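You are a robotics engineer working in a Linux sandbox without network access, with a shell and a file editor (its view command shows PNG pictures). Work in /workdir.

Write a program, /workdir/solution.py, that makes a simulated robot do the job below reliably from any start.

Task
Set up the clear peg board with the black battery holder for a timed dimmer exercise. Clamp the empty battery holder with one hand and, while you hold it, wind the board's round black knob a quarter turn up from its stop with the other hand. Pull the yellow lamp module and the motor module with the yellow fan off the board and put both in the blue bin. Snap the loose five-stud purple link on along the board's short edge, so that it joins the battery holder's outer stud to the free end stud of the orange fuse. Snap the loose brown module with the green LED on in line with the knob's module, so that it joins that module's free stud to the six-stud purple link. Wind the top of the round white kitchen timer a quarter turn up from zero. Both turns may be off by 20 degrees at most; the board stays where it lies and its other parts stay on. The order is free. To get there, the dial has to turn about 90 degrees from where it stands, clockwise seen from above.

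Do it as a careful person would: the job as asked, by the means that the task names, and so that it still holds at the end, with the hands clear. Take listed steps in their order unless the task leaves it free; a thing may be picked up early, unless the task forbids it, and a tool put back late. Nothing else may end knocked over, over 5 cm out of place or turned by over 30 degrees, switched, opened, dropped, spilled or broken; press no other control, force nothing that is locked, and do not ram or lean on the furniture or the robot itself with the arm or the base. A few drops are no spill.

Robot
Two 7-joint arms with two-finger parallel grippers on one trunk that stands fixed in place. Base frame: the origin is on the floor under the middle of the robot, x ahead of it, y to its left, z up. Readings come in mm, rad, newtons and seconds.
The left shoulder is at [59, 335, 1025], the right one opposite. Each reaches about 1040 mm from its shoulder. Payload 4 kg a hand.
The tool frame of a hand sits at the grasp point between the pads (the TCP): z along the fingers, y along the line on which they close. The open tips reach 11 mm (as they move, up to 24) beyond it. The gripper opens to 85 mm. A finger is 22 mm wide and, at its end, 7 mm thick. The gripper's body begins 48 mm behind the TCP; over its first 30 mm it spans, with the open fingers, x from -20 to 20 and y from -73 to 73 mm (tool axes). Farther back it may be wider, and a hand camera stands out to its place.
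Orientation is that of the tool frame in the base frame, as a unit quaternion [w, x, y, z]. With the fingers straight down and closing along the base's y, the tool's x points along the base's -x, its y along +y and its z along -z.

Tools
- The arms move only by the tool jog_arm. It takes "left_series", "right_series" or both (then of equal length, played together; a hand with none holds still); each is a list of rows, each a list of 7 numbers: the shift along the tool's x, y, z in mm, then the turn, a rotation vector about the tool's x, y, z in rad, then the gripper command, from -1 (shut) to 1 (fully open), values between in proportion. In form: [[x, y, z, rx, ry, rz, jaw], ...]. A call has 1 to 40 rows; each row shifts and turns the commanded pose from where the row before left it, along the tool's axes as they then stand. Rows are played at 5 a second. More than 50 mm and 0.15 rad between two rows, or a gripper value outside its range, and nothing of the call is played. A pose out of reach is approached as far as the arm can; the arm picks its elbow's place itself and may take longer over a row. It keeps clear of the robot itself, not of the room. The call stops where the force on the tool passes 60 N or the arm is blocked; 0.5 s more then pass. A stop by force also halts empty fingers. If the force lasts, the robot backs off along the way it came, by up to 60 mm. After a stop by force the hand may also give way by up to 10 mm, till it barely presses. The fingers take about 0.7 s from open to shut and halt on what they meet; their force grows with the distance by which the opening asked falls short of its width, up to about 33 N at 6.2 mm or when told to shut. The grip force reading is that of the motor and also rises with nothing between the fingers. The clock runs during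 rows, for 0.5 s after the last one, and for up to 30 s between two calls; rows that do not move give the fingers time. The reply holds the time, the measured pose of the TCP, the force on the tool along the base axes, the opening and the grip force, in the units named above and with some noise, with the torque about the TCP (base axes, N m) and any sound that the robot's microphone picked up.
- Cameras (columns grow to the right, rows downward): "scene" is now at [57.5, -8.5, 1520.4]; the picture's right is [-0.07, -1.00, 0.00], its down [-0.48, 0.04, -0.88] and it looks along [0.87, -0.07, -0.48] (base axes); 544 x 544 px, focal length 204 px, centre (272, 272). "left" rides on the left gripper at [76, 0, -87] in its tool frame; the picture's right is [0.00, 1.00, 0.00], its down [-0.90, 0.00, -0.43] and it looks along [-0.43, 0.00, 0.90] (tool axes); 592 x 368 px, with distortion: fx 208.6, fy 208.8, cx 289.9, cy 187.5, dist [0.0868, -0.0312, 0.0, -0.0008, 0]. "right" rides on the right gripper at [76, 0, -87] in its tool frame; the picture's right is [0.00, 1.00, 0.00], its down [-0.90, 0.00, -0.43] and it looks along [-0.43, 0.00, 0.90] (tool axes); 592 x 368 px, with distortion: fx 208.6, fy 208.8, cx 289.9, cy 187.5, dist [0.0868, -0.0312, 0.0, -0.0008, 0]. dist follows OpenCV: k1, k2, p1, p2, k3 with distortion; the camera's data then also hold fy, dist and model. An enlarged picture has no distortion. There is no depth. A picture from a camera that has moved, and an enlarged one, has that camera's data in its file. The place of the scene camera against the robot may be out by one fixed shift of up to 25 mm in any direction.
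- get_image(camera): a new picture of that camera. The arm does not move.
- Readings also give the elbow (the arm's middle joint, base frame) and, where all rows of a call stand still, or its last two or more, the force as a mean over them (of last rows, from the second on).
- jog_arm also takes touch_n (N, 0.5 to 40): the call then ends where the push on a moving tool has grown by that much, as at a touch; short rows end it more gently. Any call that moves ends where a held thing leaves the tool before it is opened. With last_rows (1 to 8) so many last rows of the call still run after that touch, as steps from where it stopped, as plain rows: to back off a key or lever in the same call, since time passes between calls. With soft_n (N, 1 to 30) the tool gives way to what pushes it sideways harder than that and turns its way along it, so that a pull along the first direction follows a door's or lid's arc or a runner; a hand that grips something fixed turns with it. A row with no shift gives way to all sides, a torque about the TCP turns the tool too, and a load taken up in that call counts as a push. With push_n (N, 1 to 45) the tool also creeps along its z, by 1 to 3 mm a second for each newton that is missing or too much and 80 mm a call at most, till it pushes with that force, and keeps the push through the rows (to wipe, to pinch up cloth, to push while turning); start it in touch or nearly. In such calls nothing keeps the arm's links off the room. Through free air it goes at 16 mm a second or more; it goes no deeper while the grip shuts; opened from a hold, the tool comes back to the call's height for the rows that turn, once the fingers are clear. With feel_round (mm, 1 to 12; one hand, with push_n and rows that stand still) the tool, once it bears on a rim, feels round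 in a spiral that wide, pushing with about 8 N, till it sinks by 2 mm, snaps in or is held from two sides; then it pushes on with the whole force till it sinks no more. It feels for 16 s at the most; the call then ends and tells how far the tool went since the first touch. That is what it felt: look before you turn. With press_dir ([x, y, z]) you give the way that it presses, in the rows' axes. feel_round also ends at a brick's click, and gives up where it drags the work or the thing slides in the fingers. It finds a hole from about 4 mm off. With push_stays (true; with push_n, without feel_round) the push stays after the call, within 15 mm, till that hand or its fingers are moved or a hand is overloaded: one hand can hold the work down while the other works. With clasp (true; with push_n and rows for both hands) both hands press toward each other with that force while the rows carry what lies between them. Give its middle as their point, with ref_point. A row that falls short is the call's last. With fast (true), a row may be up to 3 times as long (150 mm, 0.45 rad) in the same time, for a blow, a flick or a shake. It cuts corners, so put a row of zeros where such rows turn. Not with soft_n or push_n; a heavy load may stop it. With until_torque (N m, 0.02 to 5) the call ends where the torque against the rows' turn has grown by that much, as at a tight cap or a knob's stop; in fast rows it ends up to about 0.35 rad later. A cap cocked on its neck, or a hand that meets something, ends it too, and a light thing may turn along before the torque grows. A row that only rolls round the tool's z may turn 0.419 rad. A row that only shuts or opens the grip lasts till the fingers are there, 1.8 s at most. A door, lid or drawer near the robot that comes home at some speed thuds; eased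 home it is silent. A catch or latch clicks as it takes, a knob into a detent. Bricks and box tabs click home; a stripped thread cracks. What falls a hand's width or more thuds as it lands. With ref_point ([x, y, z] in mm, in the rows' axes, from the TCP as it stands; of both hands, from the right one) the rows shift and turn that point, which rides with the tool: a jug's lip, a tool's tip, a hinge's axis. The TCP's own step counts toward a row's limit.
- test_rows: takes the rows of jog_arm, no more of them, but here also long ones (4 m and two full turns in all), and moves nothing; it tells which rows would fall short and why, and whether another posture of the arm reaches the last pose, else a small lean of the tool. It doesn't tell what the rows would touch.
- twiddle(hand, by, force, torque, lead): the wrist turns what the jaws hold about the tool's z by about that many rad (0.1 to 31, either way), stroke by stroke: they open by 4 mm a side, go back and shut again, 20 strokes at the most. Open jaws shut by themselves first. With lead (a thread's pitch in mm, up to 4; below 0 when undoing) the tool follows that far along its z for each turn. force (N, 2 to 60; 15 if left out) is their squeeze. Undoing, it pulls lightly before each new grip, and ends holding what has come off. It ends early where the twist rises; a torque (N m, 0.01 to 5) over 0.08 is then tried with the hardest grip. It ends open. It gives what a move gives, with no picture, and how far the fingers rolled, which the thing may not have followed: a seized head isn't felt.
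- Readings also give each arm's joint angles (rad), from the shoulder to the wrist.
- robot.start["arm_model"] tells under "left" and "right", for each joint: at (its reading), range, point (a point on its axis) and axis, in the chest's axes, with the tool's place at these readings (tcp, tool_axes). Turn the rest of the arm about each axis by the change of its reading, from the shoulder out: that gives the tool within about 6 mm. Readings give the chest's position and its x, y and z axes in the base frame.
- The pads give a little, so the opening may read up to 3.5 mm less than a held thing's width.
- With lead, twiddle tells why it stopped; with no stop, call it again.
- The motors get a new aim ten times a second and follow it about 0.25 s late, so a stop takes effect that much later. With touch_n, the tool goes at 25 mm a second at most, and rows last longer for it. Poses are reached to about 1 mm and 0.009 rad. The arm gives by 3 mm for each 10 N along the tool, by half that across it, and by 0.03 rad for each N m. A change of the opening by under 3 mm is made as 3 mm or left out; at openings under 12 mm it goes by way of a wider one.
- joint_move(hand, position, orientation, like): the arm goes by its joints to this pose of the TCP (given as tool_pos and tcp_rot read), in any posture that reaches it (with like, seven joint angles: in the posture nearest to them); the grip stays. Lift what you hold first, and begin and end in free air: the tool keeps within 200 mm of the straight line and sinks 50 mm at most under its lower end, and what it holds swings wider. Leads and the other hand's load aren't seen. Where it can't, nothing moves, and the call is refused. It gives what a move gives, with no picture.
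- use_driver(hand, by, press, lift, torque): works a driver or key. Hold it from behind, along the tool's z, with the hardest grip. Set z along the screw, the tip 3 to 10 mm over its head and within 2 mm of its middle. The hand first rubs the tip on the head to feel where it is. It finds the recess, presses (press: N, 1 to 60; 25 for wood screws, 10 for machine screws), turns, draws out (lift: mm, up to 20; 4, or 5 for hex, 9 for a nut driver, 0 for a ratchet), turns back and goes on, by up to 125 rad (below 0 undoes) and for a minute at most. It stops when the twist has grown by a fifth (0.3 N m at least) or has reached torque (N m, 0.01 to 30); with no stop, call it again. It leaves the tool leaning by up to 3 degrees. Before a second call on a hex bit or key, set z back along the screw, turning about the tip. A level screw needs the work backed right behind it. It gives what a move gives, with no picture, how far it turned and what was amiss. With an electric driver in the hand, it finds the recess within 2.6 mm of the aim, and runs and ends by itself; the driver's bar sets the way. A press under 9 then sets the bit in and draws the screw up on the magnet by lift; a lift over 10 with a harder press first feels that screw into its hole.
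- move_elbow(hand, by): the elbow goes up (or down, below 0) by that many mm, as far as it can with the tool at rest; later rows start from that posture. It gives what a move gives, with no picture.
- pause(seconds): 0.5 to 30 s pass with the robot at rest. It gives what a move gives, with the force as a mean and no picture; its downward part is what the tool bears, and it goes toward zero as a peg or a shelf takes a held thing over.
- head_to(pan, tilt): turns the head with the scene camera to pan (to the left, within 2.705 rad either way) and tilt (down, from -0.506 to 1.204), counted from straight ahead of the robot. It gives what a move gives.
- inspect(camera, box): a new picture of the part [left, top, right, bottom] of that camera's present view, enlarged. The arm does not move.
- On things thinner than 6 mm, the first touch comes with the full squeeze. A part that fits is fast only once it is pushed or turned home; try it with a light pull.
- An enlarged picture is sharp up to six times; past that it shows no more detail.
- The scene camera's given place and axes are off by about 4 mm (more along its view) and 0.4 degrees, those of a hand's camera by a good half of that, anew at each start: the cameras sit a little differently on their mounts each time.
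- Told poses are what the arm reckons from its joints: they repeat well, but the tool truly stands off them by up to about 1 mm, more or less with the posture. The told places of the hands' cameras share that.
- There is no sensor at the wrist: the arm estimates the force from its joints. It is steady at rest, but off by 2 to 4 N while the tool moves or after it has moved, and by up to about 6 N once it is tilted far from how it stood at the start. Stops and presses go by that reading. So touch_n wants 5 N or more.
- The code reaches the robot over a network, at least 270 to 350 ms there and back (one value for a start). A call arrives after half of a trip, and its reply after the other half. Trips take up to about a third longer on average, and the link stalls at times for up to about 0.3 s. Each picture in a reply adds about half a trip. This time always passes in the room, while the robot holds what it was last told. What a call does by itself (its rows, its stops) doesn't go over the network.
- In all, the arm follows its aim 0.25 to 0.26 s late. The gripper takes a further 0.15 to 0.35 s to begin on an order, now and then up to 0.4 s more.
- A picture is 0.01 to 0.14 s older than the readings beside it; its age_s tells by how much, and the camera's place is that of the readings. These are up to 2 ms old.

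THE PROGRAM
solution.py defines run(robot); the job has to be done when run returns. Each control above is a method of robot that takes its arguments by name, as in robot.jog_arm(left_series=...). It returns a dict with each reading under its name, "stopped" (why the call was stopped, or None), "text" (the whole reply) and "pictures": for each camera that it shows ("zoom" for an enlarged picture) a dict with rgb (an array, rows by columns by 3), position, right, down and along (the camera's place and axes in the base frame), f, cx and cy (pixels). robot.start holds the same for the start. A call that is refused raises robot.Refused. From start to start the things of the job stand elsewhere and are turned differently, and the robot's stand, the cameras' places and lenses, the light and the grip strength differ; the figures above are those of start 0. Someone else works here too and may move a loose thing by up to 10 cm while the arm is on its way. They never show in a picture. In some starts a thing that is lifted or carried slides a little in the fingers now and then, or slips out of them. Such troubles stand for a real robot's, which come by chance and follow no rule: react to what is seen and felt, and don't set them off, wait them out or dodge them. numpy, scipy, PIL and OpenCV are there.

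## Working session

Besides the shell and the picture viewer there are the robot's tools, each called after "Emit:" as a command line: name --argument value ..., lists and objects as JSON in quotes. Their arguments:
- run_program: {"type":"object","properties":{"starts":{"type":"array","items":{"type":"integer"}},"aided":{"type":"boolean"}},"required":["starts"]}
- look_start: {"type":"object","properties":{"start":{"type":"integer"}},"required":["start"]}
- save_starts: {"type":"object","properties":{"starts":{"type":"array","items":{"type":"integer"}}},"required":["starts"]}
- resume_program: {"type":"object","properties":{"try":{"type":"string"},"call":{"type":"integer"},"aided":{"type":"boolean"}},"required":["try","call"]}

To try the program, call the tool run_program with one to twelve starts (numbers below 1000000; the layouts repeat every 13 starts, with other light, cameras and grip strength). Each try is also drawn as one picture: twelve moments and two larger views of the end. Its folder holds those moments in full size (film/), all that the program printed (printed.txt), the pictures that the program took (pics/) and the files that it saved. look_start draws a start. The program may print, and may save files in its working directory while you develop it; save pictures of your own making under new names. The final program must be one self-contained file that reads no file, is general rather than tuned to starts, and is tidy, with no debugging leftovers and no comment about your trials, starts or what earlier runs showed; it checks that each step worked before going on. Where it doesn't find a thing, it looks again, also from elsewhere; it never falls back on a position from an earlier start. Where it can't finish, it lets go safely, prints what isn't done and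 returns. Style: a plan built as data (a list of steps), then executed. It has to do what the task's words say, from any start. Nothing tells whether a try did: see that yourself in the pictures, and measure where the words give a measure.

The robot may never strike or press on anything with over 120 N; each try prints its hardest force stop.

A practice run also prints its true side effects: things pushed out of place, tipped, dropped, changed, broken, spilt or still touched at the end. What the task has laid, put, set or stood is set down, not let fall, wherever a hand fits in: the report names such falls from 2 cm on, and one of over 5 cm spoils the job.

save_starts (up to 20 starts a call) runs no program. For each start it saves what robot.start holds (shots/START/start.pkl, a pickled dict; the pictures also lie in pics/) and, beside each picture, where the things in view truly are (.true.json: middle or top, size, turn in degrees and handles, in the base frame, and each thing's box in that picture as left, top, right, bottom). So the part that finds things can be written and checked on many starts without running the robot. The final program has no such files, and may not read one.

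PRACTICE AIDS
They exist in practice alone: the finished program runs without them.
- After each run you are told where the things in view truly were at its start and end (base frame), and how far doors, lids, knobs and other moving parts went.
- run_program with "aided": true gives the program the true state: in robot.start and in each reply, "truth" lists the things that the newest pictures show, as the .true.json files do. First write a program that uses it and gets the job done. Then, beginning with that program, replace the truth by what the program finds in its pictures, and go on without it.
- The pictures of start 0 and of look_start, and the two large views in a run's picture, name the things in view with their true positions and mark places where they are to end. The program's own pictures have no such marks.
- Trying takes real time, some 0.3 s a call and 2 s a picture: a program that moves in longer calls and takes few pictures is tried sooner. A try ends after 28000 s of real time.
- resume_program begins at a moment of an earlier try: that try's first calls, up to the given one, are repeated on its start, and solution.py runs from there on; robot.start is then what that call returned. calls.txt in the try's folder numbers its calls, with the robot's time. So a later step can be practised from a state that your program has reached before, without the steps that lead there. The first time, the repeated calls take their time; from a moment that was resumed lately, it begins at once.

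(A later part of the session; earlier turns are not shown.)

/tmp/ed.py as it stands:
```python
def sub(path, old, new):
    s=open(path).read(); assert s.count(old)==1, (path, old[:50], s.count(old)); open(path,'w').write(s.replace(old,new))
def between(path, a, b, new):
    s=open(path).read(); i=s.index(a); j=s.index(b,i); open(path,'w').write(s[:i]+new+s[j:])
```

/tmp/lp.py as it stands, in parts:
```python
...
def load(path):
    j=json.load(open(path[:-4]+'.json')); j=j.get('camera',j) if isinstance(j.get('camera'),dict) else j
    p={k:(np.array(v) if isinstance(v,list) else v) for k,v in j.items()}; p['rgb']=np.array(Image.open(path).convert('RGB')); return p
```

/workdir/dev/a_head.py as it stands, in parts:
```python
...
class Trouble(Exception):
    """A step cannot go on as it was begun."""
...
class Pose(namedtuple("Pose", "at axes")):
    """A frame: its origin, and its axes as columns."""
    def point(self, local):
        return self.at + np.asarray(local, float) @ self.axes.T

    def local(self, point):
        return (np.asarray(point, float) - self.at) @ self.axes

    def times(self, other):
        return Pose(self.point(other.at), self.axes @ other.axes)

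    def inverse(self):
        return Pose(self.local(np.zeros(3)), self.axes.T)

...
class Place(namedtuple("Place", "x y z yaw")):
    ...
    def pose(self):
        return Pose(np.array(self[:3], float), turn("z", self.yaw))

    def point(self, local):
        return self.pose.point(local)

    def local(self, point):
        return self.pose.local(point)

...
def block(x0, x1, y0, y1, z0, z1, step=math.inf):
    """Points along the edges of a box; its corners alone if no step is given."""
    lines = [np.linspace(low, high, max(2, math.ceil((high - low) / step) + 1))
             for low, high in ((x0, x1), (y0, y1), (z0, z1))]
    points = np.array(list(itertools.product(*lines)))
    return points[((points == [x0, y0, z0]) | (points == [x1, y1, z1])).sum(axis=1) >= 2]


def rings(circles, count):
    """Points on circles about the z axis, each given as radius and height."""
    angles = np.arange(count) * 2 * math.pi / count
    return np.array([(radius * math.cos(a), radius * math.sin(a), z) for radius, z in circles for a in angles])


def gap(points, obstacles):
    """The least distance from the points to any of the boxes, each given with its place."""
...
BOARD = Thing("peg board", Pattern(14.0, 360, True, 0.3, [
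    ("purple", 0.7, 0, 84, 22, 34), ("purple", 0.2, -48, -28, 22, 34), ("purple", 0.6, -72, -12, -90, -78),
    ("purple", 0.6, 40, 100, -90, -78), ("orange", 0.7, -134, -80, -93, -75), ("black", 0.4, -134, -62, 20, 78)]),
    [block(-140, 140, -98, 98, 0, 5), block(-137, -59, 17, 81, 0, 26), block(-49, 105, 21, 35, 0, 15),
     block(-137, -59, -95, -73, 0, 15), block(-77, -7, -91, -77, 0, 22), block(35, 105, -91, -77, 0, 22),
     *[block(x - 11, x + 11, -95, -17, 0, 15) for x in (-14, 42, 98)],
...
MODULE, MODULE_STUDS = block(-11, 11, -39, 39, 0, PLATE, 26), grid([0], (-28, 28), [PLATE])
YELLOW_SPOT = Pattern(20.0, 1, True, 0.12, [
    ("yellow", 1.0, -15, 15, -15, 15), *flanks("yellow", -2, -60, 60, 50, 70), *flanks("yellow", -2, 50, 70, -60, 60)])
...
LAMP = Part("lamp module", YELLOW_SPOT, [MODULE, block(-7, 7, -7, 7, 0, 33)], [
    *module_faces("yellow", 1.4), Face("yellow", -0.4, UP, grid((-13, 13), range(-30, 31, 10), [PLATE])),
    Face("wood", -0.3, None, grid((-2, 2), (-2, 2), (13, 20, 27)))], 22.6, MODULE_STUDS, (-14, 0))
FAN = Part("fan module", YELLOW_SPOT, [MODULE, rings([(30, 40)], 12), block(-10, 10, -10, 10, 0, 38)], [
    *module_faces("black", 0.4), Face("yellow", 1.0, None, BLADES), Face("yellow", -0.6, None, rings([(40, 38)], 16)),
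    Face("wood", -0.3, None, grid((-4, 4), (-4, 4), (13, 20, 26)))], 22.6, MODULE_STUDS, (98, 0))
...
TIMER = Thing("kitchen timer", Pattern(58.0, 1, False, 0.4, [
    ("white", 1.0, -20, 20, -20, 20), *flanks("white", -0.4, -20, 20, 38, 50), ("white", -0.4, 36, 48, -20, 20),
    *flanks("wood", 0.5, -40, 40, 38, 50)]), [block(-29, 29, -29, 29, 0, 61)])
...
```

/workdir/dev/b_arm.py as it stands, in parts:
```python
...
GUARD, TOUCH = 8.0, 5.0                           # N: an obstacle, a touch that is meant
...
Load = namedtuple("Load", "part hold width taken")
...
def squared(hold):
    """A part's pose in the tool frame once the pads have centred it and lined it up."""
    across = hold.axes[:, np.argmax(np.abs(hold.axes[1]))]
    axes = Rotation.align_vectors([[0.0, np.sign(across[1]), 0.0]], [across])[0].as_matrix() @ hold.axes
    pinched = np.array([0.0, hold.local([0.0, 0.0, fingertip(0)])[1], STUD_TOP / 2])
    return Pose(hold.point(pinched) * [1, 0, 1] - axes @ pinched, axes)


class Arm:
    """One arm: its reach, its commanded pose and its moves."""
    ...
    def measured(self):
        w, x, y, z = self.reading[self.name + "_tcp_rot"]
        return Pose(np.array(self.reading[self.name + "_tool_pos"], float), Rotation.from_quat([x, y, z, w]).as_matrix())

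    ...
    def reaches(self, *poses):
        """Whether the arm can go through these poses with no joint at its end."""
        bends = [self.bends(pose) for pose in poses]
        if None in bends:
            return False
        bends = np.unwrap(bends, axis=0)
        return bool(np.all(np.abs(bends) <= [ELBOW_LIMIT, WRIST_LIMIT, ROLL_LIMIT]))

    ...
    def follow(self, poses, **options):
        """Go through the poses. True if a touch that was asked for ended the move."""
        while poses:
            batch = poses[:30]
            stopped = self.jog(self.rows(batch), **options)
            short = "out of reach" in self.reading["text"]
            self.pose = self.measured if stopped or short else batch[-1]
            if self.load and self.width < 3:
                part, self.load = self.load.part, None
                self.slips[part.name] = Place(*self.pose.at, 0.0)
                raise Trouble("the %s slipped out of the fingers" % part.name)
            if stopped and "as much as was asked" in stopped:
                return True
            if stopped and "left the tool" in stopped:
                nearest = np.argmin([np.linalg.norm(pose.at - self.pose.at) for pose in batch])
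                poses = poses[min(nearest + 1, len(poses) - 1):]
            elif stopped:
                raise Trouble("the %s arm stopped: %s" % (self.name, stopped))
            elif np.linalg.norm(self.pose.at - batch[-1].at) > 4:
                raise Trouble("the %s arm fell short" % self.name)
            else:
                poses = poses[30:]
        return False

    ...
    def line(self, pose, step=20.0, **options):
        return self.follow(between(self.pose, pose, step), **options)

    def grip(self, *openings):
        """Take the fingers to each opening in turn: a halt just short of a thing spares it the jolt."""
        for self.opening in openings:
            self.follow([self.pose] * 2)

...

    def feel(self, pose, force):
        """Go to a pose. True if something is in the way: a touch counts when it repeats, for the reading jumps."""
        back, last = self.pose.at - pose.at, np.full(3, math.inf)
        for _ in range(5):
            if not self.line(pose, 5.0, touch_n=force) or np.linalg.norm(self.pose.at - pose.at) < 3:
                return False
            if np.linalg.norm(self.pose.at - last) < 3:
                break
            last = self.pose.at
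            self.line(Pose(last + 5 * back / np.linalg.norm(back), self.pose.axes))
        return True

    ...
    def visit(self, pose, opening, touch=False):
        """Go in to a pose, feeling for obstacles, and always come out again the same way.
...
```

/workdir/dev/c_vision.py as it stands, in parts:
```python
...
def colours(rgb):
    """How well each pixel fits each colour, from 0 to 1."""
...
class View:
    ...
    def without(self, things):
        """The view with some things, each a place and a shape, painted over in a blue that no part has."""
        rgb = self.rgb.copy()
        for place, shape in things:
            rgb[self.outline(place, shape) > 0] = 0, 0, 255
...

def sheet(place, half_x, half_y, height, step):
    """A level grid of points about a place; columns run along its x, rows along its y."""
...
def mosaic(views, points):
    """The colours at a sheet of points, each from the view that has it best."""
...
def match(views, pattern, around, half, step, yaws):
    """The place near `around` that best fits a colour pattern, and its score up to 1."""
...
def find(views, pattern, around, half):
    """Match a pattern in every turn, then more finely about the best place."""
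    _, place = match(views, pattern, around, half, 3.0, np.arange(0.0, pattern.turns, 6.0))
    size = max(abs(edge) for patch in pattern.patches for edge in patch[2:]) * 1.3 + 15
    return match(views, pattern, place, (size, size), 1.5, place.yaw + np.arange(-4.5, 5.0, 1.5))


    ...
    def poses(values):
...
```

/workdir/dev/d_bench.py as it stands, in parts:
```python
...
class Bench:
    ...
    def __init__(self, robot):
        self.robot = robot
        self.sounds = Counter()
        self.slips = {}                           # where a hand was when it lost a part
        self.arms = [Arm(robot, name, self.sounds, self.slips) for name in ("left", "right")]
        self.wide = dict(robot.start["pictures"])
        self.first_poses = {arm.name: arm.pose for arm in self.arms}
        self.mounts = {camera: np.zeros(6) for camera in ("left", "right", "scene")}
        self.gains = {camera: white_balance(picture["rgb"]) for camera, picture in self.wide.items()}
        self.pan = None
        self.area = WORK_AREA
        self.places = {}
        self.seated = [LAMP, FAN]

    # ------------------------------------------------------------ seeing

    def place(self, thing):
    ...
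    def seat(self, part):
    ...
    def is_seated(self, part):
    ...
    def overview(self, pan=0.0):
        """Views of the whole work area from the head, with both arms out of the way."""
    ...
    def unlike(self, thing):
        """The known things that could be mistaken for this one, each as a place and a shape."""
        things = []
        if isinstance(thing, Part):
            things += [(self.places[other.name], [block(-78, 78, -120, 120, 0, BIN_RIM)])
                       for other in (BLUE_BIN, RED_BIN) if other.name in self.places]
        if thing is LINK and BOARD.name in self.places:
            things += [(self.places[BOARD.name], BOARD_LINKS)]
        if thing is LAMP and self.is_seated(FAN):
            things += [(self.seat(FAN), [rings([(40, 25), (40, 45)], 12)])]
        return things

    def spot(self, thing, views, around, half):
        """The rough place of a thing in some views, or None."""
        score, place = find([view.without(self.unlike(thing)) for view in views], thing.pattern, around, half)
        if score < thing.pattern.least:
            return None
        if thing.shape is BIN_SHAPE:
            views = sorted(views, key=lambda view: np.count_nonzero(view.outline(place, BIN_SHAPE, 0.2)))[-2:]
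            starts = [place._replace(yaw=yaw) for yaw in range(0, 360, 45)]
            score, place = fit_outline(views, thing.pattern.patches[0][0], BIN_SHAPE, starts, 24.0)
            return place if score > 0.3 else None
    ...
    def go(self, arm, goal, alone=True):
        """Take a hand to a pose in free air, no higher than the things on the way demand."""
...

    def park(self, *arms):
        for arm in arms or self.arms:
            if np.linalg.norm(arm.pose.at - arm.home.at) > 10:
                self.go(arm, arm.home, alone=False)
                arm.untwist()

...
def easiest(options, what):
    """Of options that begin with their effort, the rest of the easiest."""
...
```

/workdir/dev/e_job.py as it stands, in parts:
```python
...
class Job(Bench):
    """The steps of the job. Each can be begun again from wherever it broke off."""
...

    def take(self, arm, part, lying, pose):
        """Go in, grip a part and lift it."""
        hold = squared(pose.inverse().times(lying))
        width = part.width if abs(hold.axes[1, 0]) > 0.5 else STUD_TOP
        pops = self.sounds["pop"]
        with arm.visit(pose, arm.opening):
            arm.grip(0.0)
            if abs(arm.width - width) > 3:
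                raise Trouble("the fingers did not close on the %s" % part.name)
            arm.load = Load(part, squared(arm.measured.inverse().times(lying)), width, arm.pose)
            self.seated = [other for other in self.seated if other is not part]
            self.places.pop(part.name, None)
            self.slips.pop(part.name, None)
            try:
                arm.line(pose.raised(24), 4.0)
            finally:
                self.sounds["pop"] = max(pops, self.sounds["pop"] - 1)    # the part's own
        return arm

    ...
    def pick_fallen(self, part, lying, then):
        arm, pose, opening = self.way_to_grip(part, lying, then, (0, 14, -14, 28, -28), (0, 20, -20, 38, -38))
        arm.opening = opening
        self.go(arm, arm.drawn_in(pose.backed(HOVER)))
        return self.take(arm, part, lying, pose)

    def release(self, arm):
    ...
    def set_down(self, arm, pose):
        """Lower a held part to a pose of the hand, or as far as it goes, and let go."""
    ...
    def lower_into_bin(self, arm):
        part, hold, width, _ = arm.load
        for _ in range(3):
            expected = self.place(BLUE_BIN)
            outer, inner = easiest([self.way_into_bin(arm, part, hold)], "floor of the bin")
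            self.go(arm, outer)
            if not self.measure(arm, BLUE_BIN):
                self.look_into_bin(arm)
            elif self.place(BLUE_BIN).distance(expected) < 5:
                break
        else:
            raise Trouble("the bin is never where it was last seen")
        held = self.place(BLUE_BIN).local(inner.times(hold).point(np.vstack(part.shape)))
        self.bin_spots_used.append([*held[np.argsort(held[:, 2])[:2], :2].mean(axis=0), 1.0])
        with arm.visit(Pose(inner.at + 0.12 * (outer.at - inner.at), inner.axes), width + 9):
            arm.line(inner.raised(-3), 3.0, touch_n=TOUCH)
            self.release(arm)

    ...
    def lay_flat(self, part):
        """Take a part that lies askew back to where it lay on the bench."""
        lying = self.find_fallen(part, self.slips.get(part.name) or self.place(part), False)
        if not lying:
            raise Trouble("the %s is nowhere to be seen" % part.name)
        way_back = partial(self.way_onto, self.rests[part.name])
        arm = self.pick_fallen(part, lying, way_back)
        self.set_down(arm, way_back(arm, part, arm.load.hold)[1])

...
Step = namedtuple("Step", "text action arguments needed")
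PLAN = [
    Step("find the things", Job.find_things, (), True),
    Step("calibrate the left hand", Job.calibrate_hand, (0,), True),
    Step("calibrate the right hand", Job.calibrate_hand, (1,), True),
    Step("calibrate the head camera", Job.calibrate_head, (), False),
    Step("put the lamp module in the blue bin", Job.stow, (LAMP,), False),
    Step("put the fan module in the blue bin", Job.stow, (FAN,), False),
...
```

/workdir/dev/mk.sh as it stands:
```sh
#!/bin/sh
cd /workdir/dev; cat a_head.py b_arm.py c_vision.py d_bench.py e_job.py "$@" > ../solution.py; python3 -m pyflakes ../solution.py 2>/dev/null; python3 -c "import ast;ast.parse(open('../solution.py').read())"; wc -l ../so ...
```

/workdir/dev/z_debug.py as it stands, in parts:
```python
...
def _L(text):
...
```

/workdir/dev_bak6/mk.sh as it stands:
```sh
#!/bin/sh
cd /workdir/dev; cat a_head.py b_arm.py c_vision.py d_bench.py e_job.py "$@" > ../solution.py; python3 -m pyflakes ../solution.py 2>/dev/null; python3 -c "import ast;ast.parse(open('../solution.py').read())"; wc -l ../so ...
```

View /tmp/o.png

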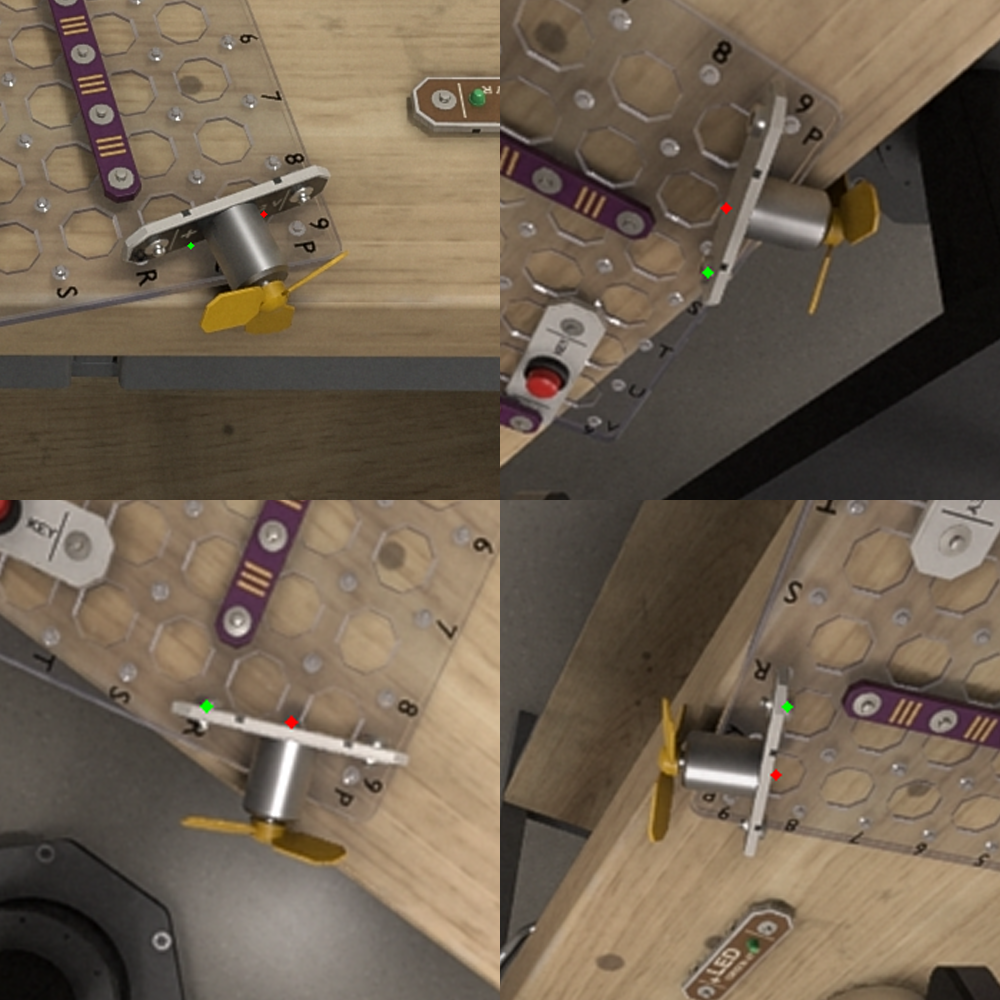

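```bash
cd /workdir/dev; cat > /tmp/e4.py <<'EOF'
exec(open('/tmp/ed.py').read())
A,B,C,D,E,Z=['/workdir/dev/%s.py'%n for n in ('a_head','b_arm','c_vision','d_bench','e_job','z_debug')]
sub(A,"[MODULE, rings([(30, 40)], 12), block(-10, 10, -10, 10, 0, 38)]","[MODULE, rings([(30, 33), (30, 42)], 8), block(-10, 10, -10, 10, 0, 38)]")
sub(B,'''    def feel(self, pose, force):
        """Go to a pose. True if something is in the way: a touch counts when it repeats, for the reading jumps."""
        back, last = self.pose.at - pose.at, np.full(3, math.inf)
        for _ in range(5):
            if not self.line(pose, 5.0, touch_n=force) or np.linalg.norm(self.pose.at - pose.at) < 3:
                return False
            if np.linalg.norm(self.pose.at - last) < 3:
                break''','''    def feel(self, pose, force):
        """Go to a pose. True if something is in the way; a light touch has to repeat, for the reading jumps."""
        back, last = self.pose.at - pose.at, np.full(3, math.inf)
        for _ in range(4):
            if not self.line(pose, 5.0, touch_n=force) or np.linalg.norm(self.pose.at - pose.at) < 3:
                return False
            if force > TOUCH or np.linalg.norm(self.pose.at - last) < 3:
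                break''')
sub(B,"if self.load and self.width < 3:","if self.load and self.width < 2.5:")
sub(C,"""    _, place = match(views, pattern, around, half, 3.0, np.arange(0.0, pattern.turns, 6.0))
""","""    score, place = match(views, pattern, around, half, 3.0, np.arange(0.0, pattern.turns, 6.0))
    if score < pattern.least / 2:
        return score, place
""")
sub(D,"""        self.seated = [LAMP, FAN]
""","""        self.seated = [LAMP, FAN]
        self.other_yellow = []
""")
sub(D,"""        if thing is LAMP and self.is_seated(FAN):
            things += [(self.seat(FAN), [rings([(40, 25), (40, 45)], 12)])]
        return things
""","""        if thing is LAMP and self.is_seated(FAN):
            things += [(self.seat(FAN), [rings([(40, 25), (40, 45)], 12)])]
        return things + (self.other_yellow if thing.pattern is YELLOW_SPOT else [])

    def note_other_yellow(self):
        \"\"\"Note what is yellow beside the board, so that it is never taken for a module that fell.\"\"\"
        board = [(self.place(BOARD), [block(-150, 150, -110, 110, 0, 60)])]
        points = sheet(self.area, 500.0, 900.0, 0.0, 10.0)
        rgb, seen = mosaic([view.without(board) for view in self.overview()], points)
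        yellow = cv2.morphologyEx(np.uint8(colours(rgb)["yellow"] * seen > 0.5), cv2.MORPH_OPEN, np.ones((2, 2)))
        count, labels = cv2.connectedComponents(cv2.dilate(yellow, np.ones((7, 7))))
        self.other_yellow = [(self.area, [self.area.local(points[labels == label])]) for label in range(1, count)]
""")
sub(E,'''    Step("put the lamp module''','''    Step("note what else is yellow", Job.note_other_yellow, (), False),
    Step("put the lamp module''')
between(E,"    def take(self","            self.seated = [other",'''    def take(self, arm, part, lying, pose, thinnest=None):
        """Go in, grip a part and lift it."""
        pops = self.sounds["pop"]
        with arm.visit(pose, arm.opening):
            arm.grip(0.0)
            if not (thinnest or part.width - 3) < arm.width < part.width + 3:
                raise Trouble("the fingers did not close on the %s" % part.name)
            arm.load = Load(part, squared(arm.measured.inverse().times(lying)), arm.width, arm.pose)
''')
sub(E,"        return self.take(arm, part, lying, pose)\n","        return self.take(arm, part, lying, pose, 3.0)\n")
sub(E,"""        self.set_down(arm, way_back(arm, part, arm.load.hold)[1])""","""        self.set_down(arm, *easiest([way_back(arm, part, arm.load.hold)], "bench"))""")
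sub(E,"""            self.go(arm, outer)
""","""            self.carry_low(arm, outer.at)
            self.go(arm, outer)
""")
sub(D,"""    def park(self, *arms):""","""    def carry_low(self, arm, goal):
        \"\"\"Carry a part toward a point without raising it, as far as the way is free: it has less far to fall.\"\"\"
        way = between(arm.pose, Pose(np.append(goal[:2], arm.pose.at[2]), arm.pose.axes), 30.0)
        body, obstacles, walls = arm.body(), self.obstacles(), self.obstacles(BOARD, TIMER)
        arm.follow(list(itertools.takewhile(lambda pose: arm.reaches(pose) and gap(pose.point(body), obstacles) > 10
                                            and gap(pose.point(body), walls) > 50, way)))

    def park(self, *arms):""")
EOF
python3 /tmp/e4.py
cat > y_slip.py <<'EOF'


# ---- experiment: open the fingers at a random moment of a carry
_SLIP = {}
_follow = Arm.follow
def _f(self, poses, **options):
    if self.load and not options and self.load.part.name in _WHICH:
        name = self.load.part.name
        if name not in _SLIP:
            seed = int(self.robot.start['pictures']['scene']['rgb'].astype(int).sum()) + len(name) + ord(name[0]) + _SALT
            _SLIP[name] = int(np.random.default_rng(seed).integers(3, 42 if self.load.part.pattern is YELLOW_SPOT else 26))
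        if 0 < _SLIP[name] <= len(poses):
            n, _SLIP[name] = _SLIP[name], 0
            _follow(self, poses[:n]); load, self.load = self.load, None
            _L('INJECT %s at %s' % (name, self.measured.times(load.hold).at))
            self.grip(load.width + 4, 0.0); self.load = load
            return _follow(self, [self.pose])
        _SLIP[name] = max(0, _SLIP[name] - len(poses))
    return _follow(self, poses, **options)
Arm.follow = _f
EOF
cat > y_a.py <<'EOF'
_WHICH, _SALT = (LAMP.name, FAN.name), 0
PLAN[7:-1] = []
EOF
./mk.sh y_slip.py y_a.py z_debug.py
```

```text
1760 ../solution.py
```

Emit:
run_program --starts '[2002,2004,2005,2007,2009,2010]' --aided true

```text
start 2002: the program ran to its end; ended at 484 s after 222 calls; force stops 0; side effects: lamp was dropped, not set down; fan motor was dropped, not set down; lamp module was let fall 10 cm into its place; fan motor was let fall 10 cm into its place; picture: runs/060_start2002/film.png
truly, at the start (base frame, mm): battery holder middle [688.0, 168.0, 915.0], turned -90.0 degrees; dimmer knob middle [583.0, 28.0, 924.0], turned to 0.0 degrees (shut 0.0, open 270.0); lamp module middle [639.0, 84.0, 928.0], turned -90.0 degrees; spares bin middle [911.0, 25.0, 962.0], turned -141.0 degrees; fan motor middle [639.0, -28.0, 929.0], turned -90.0 degrees; practice board middle [639.0, 70.0, 904.0], turned -90.0 degrees; dial middle [775.0, -258.0, 948.0], turned to 0.0 degrees (shut 0.0, open 355.0); green led module middle [539.0, -150.0, 906.0], turned 0.0 degrees; medium link middle [555.0, 0.0, 917.0], turned -90.0 degrees; fuse module middle [555.0, 168.0, 910.0], turned -90.0 degrees; medium link middle [555.0, 112.0, 917.0], turned -90.0 degrees; battery middle [595.0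, -278.0, 911.0], turned 0.0 degrees; push key module middle [583.0, -28.0, 911.0], turned -90.0 degrees; fan middle [639.0, -28.0, 950.0], turned to -0.0 degrees (shut 0.0, open 360.0); battery middle [604.0, -316.0, 911.0], turned 2.0 degrees; dimmer module middle [583.0, 28.0, 911.0], turned -90.0 degrees
truly, at the end (base frame, mm): battery holder middle [686.0, 166.0, 915.0], turned -90.0 degrees; dimmer knob middle [581.0, 26.0, 924.0], turned to 0.0 degrees (shut 0.0, open 270.0); lamp module middle [746.0, 47.0, 918.0], turned -16.0 degrees; spares bin middle [911.0, 25.0, 962.0], turned -141.0 degrees; fan motor middle [650.0, 15.0, 925.0], turned -138.0 degrees; practice board middle [638.0, 68.0, 904.0], turned -90.0 degrees; dial middle [775.0, -258.0, 948.0], turned to 0.0 degrees (shut 0.0, open 355.0); battery middle [589.0, -392.0, 911.0], turned -4.0 degrees; magnifying glass middle [548.0, 680.0, 909.0], turned -80.0 degrees; battery middle [605.0, -354.0, 911.0], turned 2.0 degrees; battery tray middle [597.0, -335.0, 910.0], turned 0.0 degrees; battery middle [604.0, -316.0, 911.0], turned 2.0 degrees; microfibre cloth middle [604.0, -616.0, 903.0], its own corners [[433.0, -452.0, 903.0], [442.0, -776.0, 904.0], [765.0, -773.0, 903.0], [756.0, -450.0, 905.0]], 100% lying open; battery middle [595.0, -278.0, 911.0], turned 0.0 degrees
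truly, parts that move: dimmer knob turns from 0 (shut) to 270 (open) degrees: 0 at the start, 0 to 0 on the way, 0 at the end; dial turns from 0 (shut) to 355 (open) degrees: 0 at the start, 0 to 0 on the way, 0 at the end; fan turns from 0 (shut) to 360 (open) degrees: -0 at the start, -0 to 3.4 on the way, 3.4 at the end; lamp switch slides from 0 (shut) to 6 (open) mm: 0 at the start, 0 to 0 on the way, 0 at the end; back bay spring slides from 0 (shut) to 3 (open) mm: -0 at the start, -0 to -0 on the way, -0 at the end; fan key slides from 0 (shut) to 3 (open) mm: -0 at the start, -0 to -0 on the way, -0 at the end; front bay spring slides from 0 (shut) to 3 (open) mm: -0 at the start, -0 to -0 on the way, -0 at the end
143 put the lamp module in the blue bin: the lamp module slipped out of the fingers
166 put the lamp module in the blue bin: no hand can get at the lamp module
193 put the lamp module in the blue bin: no hand can get at the lamp module
224 put the lamp module in the blue bin: no hand can get at the lamp module
251 put the lamp module in the blue bin: no hand can get at the lamp module
280 put the lamp module in the blue bin: no hand can get at the lamp module
330 put the fan module in the blue bin: the fan module slipped out of the fingers
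356 put the fan module in the blue bin: no hand can get at the fan module
386 put the fan module in the blue bin: no hand can get at the fan module
414 put the fan module in the blue bin: no hand can get at the fan module
445 put the fan module in the blue bin: no hand can get at the fan module
473 put the fan module in the blue bin: no hand can get at the fan module
483 Not done: put the lamp module in the blue bin; put the fan module in the blue bin
sounds P@135 P@319

start 2004: the program ran to its end; ended at 292 s after 120 calls; force stops 0; side effects: none; picture: runs/060_start2004/film.png
truly, at the start (base frame, mm): battery holder middle [636.0, -31.0, 915.0], turned -168.0 degrees; dimmer knob middle [477.0, 41.0, 924.0], turned to 0.0 degrees (shut 0.0, open 270.0); lamp module middle [544.0, -2.0, 928.0], turned -168.0 degrees; spares bin middle [864.0, -118.0, 962.0], turned 72.0 degrees; fan motor middle [434.0, -26.0, 929.0], turned -168.0 degrees; practice board middle [530.0, -5.0, 904.0], turned -168.0 degrees; dial middle [573.0, -218.0, 948.0], turned to 0.0 degrees (shut 0.0, open 355.0); medium link middle [444.0, 62.0, 917.0], turned -168.0 degrees; fan middle [434.0, -26.0, 950.0], turned to -0.0 degrees (shut 0.0, open 360.0); fan key middle [422.0, 29.0, 920.0], slid to -0.0 (shut 0.0, open 3.0); push key module middle [422.0, 29.0, 911.0], turned -168.0 degrees; green led module middle [478.0, -200.0, 906.0], turned 0.0 degrees; dimmer module middle [477.0, 41.0, 911.0], turned -168.0 degrees; medium link middle [553.0, 86.0, 917.0], turned -168.0 degrees; lamp switch module middle [532.0, 53.0, 910.0], turned -168.0 degrees; six-stud link middle [509.0, -38.0, 910.0], turned -168.0 degrees
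truly, at the end (base frame, mm): battery holder middle [635.0, -31.0, 915.0], turned -168.0 degrees; dimmer knob middle [476.0, 41.0, 924.0], turned to 0.0 degrees (shut 0.0, open 270.0); lamp module middle [862.0, -97.0, 920.0], turned 121.0 degrees; spares bin middle [864.0, -118.0, 962.0], turned 72.0 degrees; fan motor middle [935.0, -107.0, 929.0], turned -74.0 degrees; practice board middle [529.0, -5.0, 904.0], turned -168.0 degrees; dial middle [573.0, -218.0, 948.0], turned to 0.0 degrees (shut 0.0, open 355.0); battery middle [528.0, -442.0, 911.0], turned -4.0 degrees; magnifying glass middle [498.0, 630.0, 909.0], turned -80.0 degrees; battery middle [544.0, -404.0, 911.0], turned 2.0 degrees; battery tray middle [536.0, -385.0, 910.0], turned 0.0 degrees; battery middle [543.0, -366.0, 911.0], turned 2.0 degrees; battery middle [534.0, -328.0, 911.0], turned 0.0 degrees; green led module middle [478.0, -200.0, 906.0], turned 0.0 degrees; microfibre cloth middle [554.0, -666.0, 903.0], its own corners [[383.0, -502.0, 903.0], [392.0, -826.0, 904.0], [715.0, -823.0, 903.0], [706.0, -500.0, 905.0]], 100% lying open
truly, parts that move: dimmer knob turns from 0 (shut) to 270 (open) degrees: 0 at the start, 0 to 0 on the way, 0 at the end; dial turns from 0 (shut) to 355 (open) degrees: 0 at the start, 0 to 0 on the way, 0 at the end; fan turns from 0 (shut) to 360 (open) degrees: -0 at the start, -0 to 26.2 on the way, 25.8 at the end; fan key slides from 0 (shut) to 3 (open) mm: -0 at the start, -0 to -0 on the way, -0 at the end; lamp switch slides from 0 (shut) to 6 (open) mm: 0 at the start, 0 to 0 on the way, 0 at the end; front bay spring slides from 0 (shut) to 3 (open) mm: -0 at the start, -0 to -0 on the way, -0 at the end; back bay spring slides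 from 0 (shut) to 3 (open) mm: -0 at the start, -0 to -0 on the way, -0 at the end
201 put the fan module in the blue bin: the fan module slipped out of the fingers
289 All steps are done.
sounds P@131 P@187 thud@199

start 2005: the program ran to its end; ended at 367 s after 142 calls; force stops 0; side effects: lamp module was let fall 2 cm into its place; picture: runs/060_start2005/film.png
truly, at the start (base frame, mm): battery holder middle [430.0, -23.0, 915.0], turned 102.0 degrees; dimmer knob middle [503.0, 136.0, 924.0], turned to 0.0 degrees (shut 0.0, open 270.0); lamp module middle [460.0, 69.0, 928.0], turned 102.0 degrees; spares bin middle [860.0, -49.0, 962.0], turned -66.0 degrees; fan motor middle [436.0, 179.0, 929.0], turned 102.0 degrees; practice board middle [457.0, 83.0, 904.0], turned 102.0 degrees; dial middle [685.0, -288.0, 948.0], turned to 0.0 degrees (shut 0.0, open 355.0); fan middle [436.0, 179.0, 950.0], turned to -0.0 degrees (shut 0.0, open 360.0); six-stud link middle [424.0, 105.0, 910.0], turned 102.0 degrees; fan key middle [491.0, 191.0, 920.0], slid to -0.0 (shut 0.0, open 3.0); push key module middle [491.0, 191.0, 911.0], turned 102.0 degrees; dimmer module middle [503.0, 136.0, 911.0], turned 102.0 degrees; medium link middle [524.0, 169.0, 917.0], turned 102.0 degrees; green led module middle [504.0, -200.0, 906.0], turned 0.0 degrees; lamp switch module middle [515.0, 81.0, 910.0], turned 102.0 degrees; medium link middle [548.0, 60.0, 917.0], turned 102.0 degrees
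truly, at the end (base frame, mm): battery holder middle [431.0, -25.0, 915.0], turned 102.0 degrees; dimmer knob middle [504.0, 134.0, 924.0], turned to 0.0 degrees (shut 0.0, open 270.0); lamp module middle [825.0, -106.0, 920.0], turned -100.0 degrees; spares bin middle [860.0, -49.0, 962.0], turned -66.0 degrees; fan motor middle [798.0, -65.0, 932.0], turned -60.0 degrees; practice board middle [458.0, 81.0, 904.0], turned 102.0 degrees; dial middle [685.0, -288.0, 948.0], turned to 0.0 degrees (shut 0.0, open 355.0); magnifying glass middle [448.0, 630.0, 909.0], turned -80.0 degrees; battery middle [554.0, -442.0, 911.0], turned -4.0 degrees; battery middle [570.0, -404.0, 911.0], turned 2.0 degrees; battery tray middle [562.0, -385.0, 910.0], turned 0.0 degrees; battery middle [569.0, -366.0, 911.0], turned 2.0 degrees; microfibre cloth middle [504.0, -666.0, 903.0], its own corners [[333.0, -502.0, 903.0], [342.0, -826.0, 904.0], [665.0, -823.0, 903.0], [656.0, -500.0, 905.0]], 100% lying open; battery middle [560.0, -328.0, 911.0], turned 0.0 degrees; fan key middle [492.0, 189.0, 920.0], slid to -0.0 (shut 0.0, open 3.0); push key module middle [492.0, 189.0, 911.0], turned 102.0 degrees
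truly, parts that move: dimmer knob turns from 0 (shut) to 270 (open) degrees: 0 at the start, 0 to 0 on the way, 0 at the end; dial turns from 0 (shut) to 355 (open) degrees: 0 at the start, 0 to 0 on the way, 0 at the end; fan turns from 0 (shut) to 360 (open) degrees: -0 at the start, -0 to 56 on the way, 56 at the end; fan key slides from 0 (shut) to 3 (open) mm: -0 at the start, -0 to -0 on the way, -0 at the end; lamp switch slides from 0 (shut) to 6 (open) mm: 0 at the start, 0 to 0 on the way, 0 at the end; front bay spring slides from 0 (shut) to 3 (open) mm: -0 at the start, -0 to -0 on the way, -0 at the end; back bay spring slides from 0 (shut) to 3 (open) mm: -0 at the start, -0 to -0 on the way, -0 at the end
143 put the lamp module in the blue bin: the lamp module slipped out of the fingers
286 put the fan module in the blue bin: the fan module slipped out of the fingers
364 All steps are done.
sounds P@131 P@270 thud@283

start 2007: the program ran to its end; ended at 377 s after 192 calls; force stops 0; side effects: lamp was dropped, not set down; fan motor was dropped, not set down; lamp module was let fall 14 cm into its place; fan motor was let fall 14 cm into its place; picture: runs/060_start2007/film.png
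truly, at the start (base frame, mm): battery holder middle [404.0, 57.0, 915.0], turned 78.0 degrees; dimmer knob middle [536.0, 172.0, 924.0], turned to 0.0 degrees (shut 0.0, open 270.0); lamp module middle [469.0, 129.0, 928.0], turned 78.0 degrees; spares bin middle [817.0, 171.0, 962.0], turned 70.0 degrees; fan motor middle [493.0, 239.0, 929.0], turned 78.0 degrees; practice board middle [472.0, 143.0, 904.0], turned 78.0 degrees; dial middle [856.0, -119.0, 948.0], turned to 0.0 degrees (shut 0.0, open 355.0); fan middle [493.0, 239.0, 950.0], turned to -0.0 degrees (shut 0.0, open 360.0); six-stud link middle [451.0, 176.0, 910.0], turned 78.0 degrees; green led module middle [513.0, -200.0, 906.0], turned 0.0 degrees; fan key middle [547.0, 227.0, 920.0], slid to -0.0 (shut 0.0, open 3.0); fuse module middle [533.0, 29.0, 910.0], turned 78.0 degrees; dimmer module middle [536.0, 172.0, 911.0], turned 78.0 degrees; lamp switch module middle [524.0, 117.0, 910.0], turned 78.0 degrees; push key module middle [547.0, 227.0, 911.0], turned 78.0 degrees; medium link middle [569.0, 194.0, 917.0], turned 78.0 degrees
truly, at the end (base frame, mm): battery holder middle [403.0, 56.0, 915.0], turned 78.0 degrees; dimmer knob middle [535.0, 171.0, 924.0], turned to 0.0 degrees (shut 0.0, open 270.0); lamp module middle [764.0, 160.0, 915.0], turned 51.0 degrees; spares bin middle [817.0, 171.0, 962.0], turned 70.0 degrees; fan motor middle [646.0, 216.0, 915.0], turned 171.0 degrees; practice board middle [472.0, 142.0, 904.0], turned 78.0 degrees; dial middle [856.0, -119.0, 948.0], turned to 0.0 degrees (shut 0.0, open 355.0); magnifying glass middle [448.0, 630.0, 909.0], turned -80.0 degrees; battery middle [563.0, -442.0, 911.0], turned -4.0 degrees; battery middle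 [579.0, -404.0, 911.0], turned 2.0 degrees; microfibre cloth middle [504.0, -666.0, 903.0], its own corners [[333.0, -502.0, 903.0], [342.0, -826.0, 904.0], [665.0, -823.0, 903.0], [656.0, -500.0, 905.0]], 100% lying open; battery tray middle [571.0, -385.0, 910.0], turned 0.0 degrees; battery middle [578.0, -366.0, 911.0], turned 2.0 degrees; battery middle [569.0, -328.0, 911.0], turned 0.0 degrees; six-stud link middle [450.0, 175.0, 910.0], turned 78.0 degrees; fan key middle [547.0, 226.0, 920.0], slid to -0.0 (shut 0.0, open 3.0)
truly, parts that move: dimmer knob turns from 0 (shut) to 270 (open) degrees: 0 at the start, 0 to 0 on the way, 0 at the end; dial turns from 0 (shut) to 355 (open) degrees: 0 at the start, 0 to 0 on the way, 0 at the end; fan turns from 0 (shut) to 360 (open) degrees: -0 at the start, -83.6 to -0 on the way, -83.6 at the end; fan key slides from 0 (shut) to 3 (open) mm: -0 at the start, -0 to -0 on the way, -0 at the end; lamp switch slides from 0 (shut) to 6 (open) mm: 0 at the start, 0 to 0 on the way, 0 at the end; front bay spring slides from 0 (shut) to 3 (open) mm: -0 at the start, -0 to -0 on the way, -0 at the end; back bay spring slides from 0 (shut) to 3 (open) mm: -0 at the start, -0 to -0 on the way, -0 at the end; right side bench drawer slides from 0 (shut) to 415 (open) mm: 0 at the start, 0 to 0 on the way, 0 at the end
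143 put the lamp module in the blue bin: the lamp module slipped out of the fingers
232 put the fan module in the blue bin: the fan module slipped out of the fingers
257 put the fan module in the blue bin: no hand can get at the fan module
285 put the fan module in the blue bin: no hand can get at the fan module
312 put the fan module in the blue bin: no hand can get at the fan module
339 put the fan module in the blue bin: no hand can get at the fan module
368 put the fan module in the blue bin: no hand can get at the fan module
377 Not done: put the fan module in the blue bin
sounds P@132 P@220 thud@229

start 2009: the program ran to its end; ended at 381 s after 192 calls; force stops 0; side effects: lamp was dropped, not set down; fan motor was dropped, not set down; lamp module was let fall 15 cm into its place; fan motor was let fall 10 cm into its place; picture: runs/060_start2009/film.png
truly, at the start (base frame, mm): battery holder middle [555.0, 1.0, 915.0], turned 177.0 degrees; dimmer knob middle [419.0, 112.0, 924.0], turned to 0.0 degrees (shut 0.0, open 270.0); lamp module middle [473.0, 53.0, 928.0], turned 178.0 degrees; spares bin middle [781.0, -115.0, 962.0], turned 176.0 degrees; fan motor middle [361.0, 58.0, 929.0], turned 178.0 degrees; practice board middle [459.0, 54.0, 904.0], turned 178.0 degrees; dial middle [599.0, -367.0, 948.0], turned to 0.0 degrees (shut 0.0, open 355.0); fan middle [361.0, 58.0, 950.0], turned to -0.0 degrees (shut 0.0, open 360.0); fan key middle [364.0, 114.0, 920.0], slid to -0.0 (shut 0.0, open 3.0); medium link middle [393.0, 141.0, 917.0], turned 178.0 degrees; push key module middle [364.0, 114.0, 911.0], turned 178.0 degrees; green led module middle [402.0, -150.0, 906.0], turned 0.0 degrees; dimmer module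 middle [419.0, 112.0, 911.0], turned 178.0 degrees; lamp switch module middle [475.0, 109.0, 910.0], turned 178.0 degrees; medium link middle [505.0, 136.0, 917.0], turned 178.0 degrees; battery middle [458.0, -278.0, 911.0], turned 0.0 degrees
truly, at the end (base frame, mm): battery holder middle [554.0, 1.0, 915.0], turned 178.0 degrees; dimmer knob middle [418.0, 112.0, 924.0], turned to 0.0 degrees (shut 0.0, open 270.0); lamp module middle [807.0, -96.0, 913.0], turned 112.0 degrees; spares bin middle [781.0, -115.0, 962.0], turned 176.0 degrees; fan motor middle [616.0, 9.0, 914.0], turned 174.0 degrees; practice board middle [458.0, 54.0, 904.0], turned 178.0 degrees; dial middle [599.0, -367.0, 948.0], turned to 0.0 degrees (shut 0.0, open 355.0); battery middle [452.0, -392.0, 911.0], turned -4.0 degrees; battery middle [468.0, -354.0, 911.0], turned 2.0 degrees; battery tray middle [460.0, -335.0, 910.0], turned 0.0 degrees; battery middle [467.0, -316.0, 911.0], turned 2.0 degrees; magnifying glass middle [448.0, 680.0, 909.0], turned -80.0 degrees; battery middle [458.0, -278.0, 911.0], turned 0.0 degrees; microfibre cloth middle [504.0, -616.0, 903.0], its own corners [[333.0, -452.0, 903.0], [342.0, -776.0, 904.0], [665.0, -773.0, 903.0], [656.0, -450.0, 905.0]], 100% lying open; five-stud link middle [532.0, 280.0, 905.0], turned 0.0 degrees; kitchen timer middle [599.0, -367.0, 917.0], turned -70.0 degrees
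truly, parts that move: dimmer knob turns from 0 (shut) to 270 (open) degrees: 0 at the start, 0 to 0 on the way, 0 at the end; dial turns from 0 (shut) to 355 (open) degrees: 0 at the start, 0 to 0 on the way, 0 at the end; fan turns from 0 (shut) to 360 (open) degrees: -0 at the start, -0 to 31.4 on the way, 31.4 at the end; fan key slides from 0 (shut) to 3 (open) mm: -0 at the start, -0 to -0 on the way, -0 at the end; lamp switch slides from 0 (shut) to 6 (open) mm: 0 at the start, 0 to 0 on the way, 0 at the end; back bay spring slides from 0 (shut) to 3 (open) mm: -0 at the start, -0 to -0 on the way, -0 at the end; front bay spring slides from 0 (shut) to 3 (open) mm: -0 at the start, -0 to -0 on the way, -0 at the end
146 put the lamp module in the blue bin: the lamp module slipped out of the fingers
231 put the fan module in the blue bin: the fan module slipped out of the fingers
256 put the fan module in the blue bin: no hand can get at the fan module
285 put the fan module in the blue bin: no hand can get at the fan module
313 put the fan module in the blue bin: no hand can get at the fan module
344 put the fan module in the blue bin: no hand can get at the fan module
372 put the fan module in the blue bin: no hand can get at the fan module
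381 Not done: put the fan module in the blue bin
sounds P@132 P@220

start 2010: the program ran to its end; ended at 981 s after 463 calls; force stops 0; side effects: lamp was dropped, not set down; lamp module was let fall 11 cm into its place; picture: runs/060_start2010/film.png
truly, at the start (base frame, mm): battery holder middle [573.0, 273.0, 915.0], turned -93.0 degrees; dimmer knob middle [462.0, 138.0, 924.0], turned to 0.0 degrees (shut 0.0, open 270.0); lamp module middle [521.0, 191.0, 928.0], turned -93.0 degrees; spares bin middle [911.0, 1.0, 962.0], turned -67.0 degrees; fan motor middle [515.0, 79.0, 929.0], turned -93.0 degrees; practice board middle [520.0, 177.0, 904.0], turned -93.0 degrees; dial middle [644.0, -70.0, 948.0], turned to 0.0 degrees (shut 0.0, open 355.0); medium link middle [438.0, 223.0, 917.0], turned -93.0 degrees; fuse module middle [441.0, 279.0, 910.0], turned -93.0 degrees; lamp switch module middle [465.0, 194.0, 910.0], turned -93.0 degrees; fan middle [515.0, 79.0, 950.0], turned to -0.0 degrees (shut 0.0, open 360.0); medium link middle [433.0, 111.0, 917.0], turned -93.0 degrees; dimmer module middle [462.0, 138.0, 911.0], turned -93.0 degrees; fan key middle [459.0, 82.0, 920.0], slid to -0.0 (shut 0.0, open 3.0); push key module middle [459.0, 82.0, 911.0], turned -93.0 degrees; green led module middle [520.0, -92.0, 906.0], turned 0.0 degrees
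truly, at the end (base frame, mm): battery holder middle [573.0, 273.0, 915.0], turned -93.0 degrees; dimmer knob middle [462.0, 138.0, 924.0], turned to 0.0 degrees (shut 0.0, open 270.0); lamp module middle [670.0, -112.0, 909.0], turned -11.0 degrees; spares bin middle [911.0, 1.0, 962.0], turned -67.0 degrees; fan motor middle [698.0, -3.0, 914.0], turned -65.0 degrees; practice board middle [520.0, 178.0, 904.0], turned -93.0 degrees; dial middle [644.0, -70.0, 948.0], turned to 0.0 degrees (shut 0.0, open 355.0); fuse module middle [441.0, 279.0, 910.0], turned -93.0 degrees; magnifying glass middle [498.0, 630.0, 909.0], turned -80.0 degrees; medium link middle [438.0, 224.0, 917.0], turned -93.0 degrees; battery middle [570.0, -334.0, 911.0], turned -4.0 degrees; lamp switch module middle [465.0, 194.0, 910.0], turned -93.0 degrees; microfibre cloth middle [554.0, -666.0, 903.0], its own corners [[383.0, -502.0, 903.0], [392.0, -826.0, 904.0], [715.0, -823.0, 903.0], [706.0, -500.0, 905.0]], 100% lying open; battery middle [586.0, -296.0, 911.0], turned 2.0 degrees; battery tray middle [578.0, -277.0, 910.0], turned 0.0 degrees; battery middle [585.0, -258.0, 911.0], turned 2.0 degrees
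truly, parts that move: dimmer knob turns from 0 (shut) to 270 (open) degrees: 0 at the start, 0 to 0 on the way, 0 at the end; dial turns from 0 (shut) to 355 (open) degrees: 0 at the start, 0 to 0 on the way, 0 at the end; fan turns from 0 (shut) to 360 (open) degrees: -0 at the start, -28.6 to -0 on the way, -28.6 at the end; fan key slides from 0 (shut) to 3 (open) mm: -0 at the start, -0 to -0 on the way, -0 at the end; lamp switch slides from 0 (shut) to 6 (open) mm: 0 at the start, 0 to 0 on the way, 0 at the end; back bay spring slides from 0 (shut) to 3 (open) mm: -0 at the start, -0 to -0 on the way, -0 at the end; front bay spring slides from 0 (shut) to 3 (open) mm: -0 at the start, -0 to -0 on the way, -0 at the end; left side bench drawer slides from 0 (shut) to 415 (open) mm: 0 at the start, 0 to 0 on the way, 0 at the end
163 put the lamp module in the blue bin: the lamp module slipped out of the fingers
340 put the fan module in the blue bin: the fan module slipped out of the fingers
461 put the fan module in the blue bin: no hand can get at the fan module
588 put the fan module in the blue bin: no hand can get at the fan module
714 put the fan module in the blue bin: no hand can get at the fan module
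841 put the fan module in the blue bin: no hand can get at the fan module
970 put the fan module in the blue bin: no hand can get at the fan module
980 Not done: put the fan module in the blue bin
sounds P@149 thud@160 P@334
```

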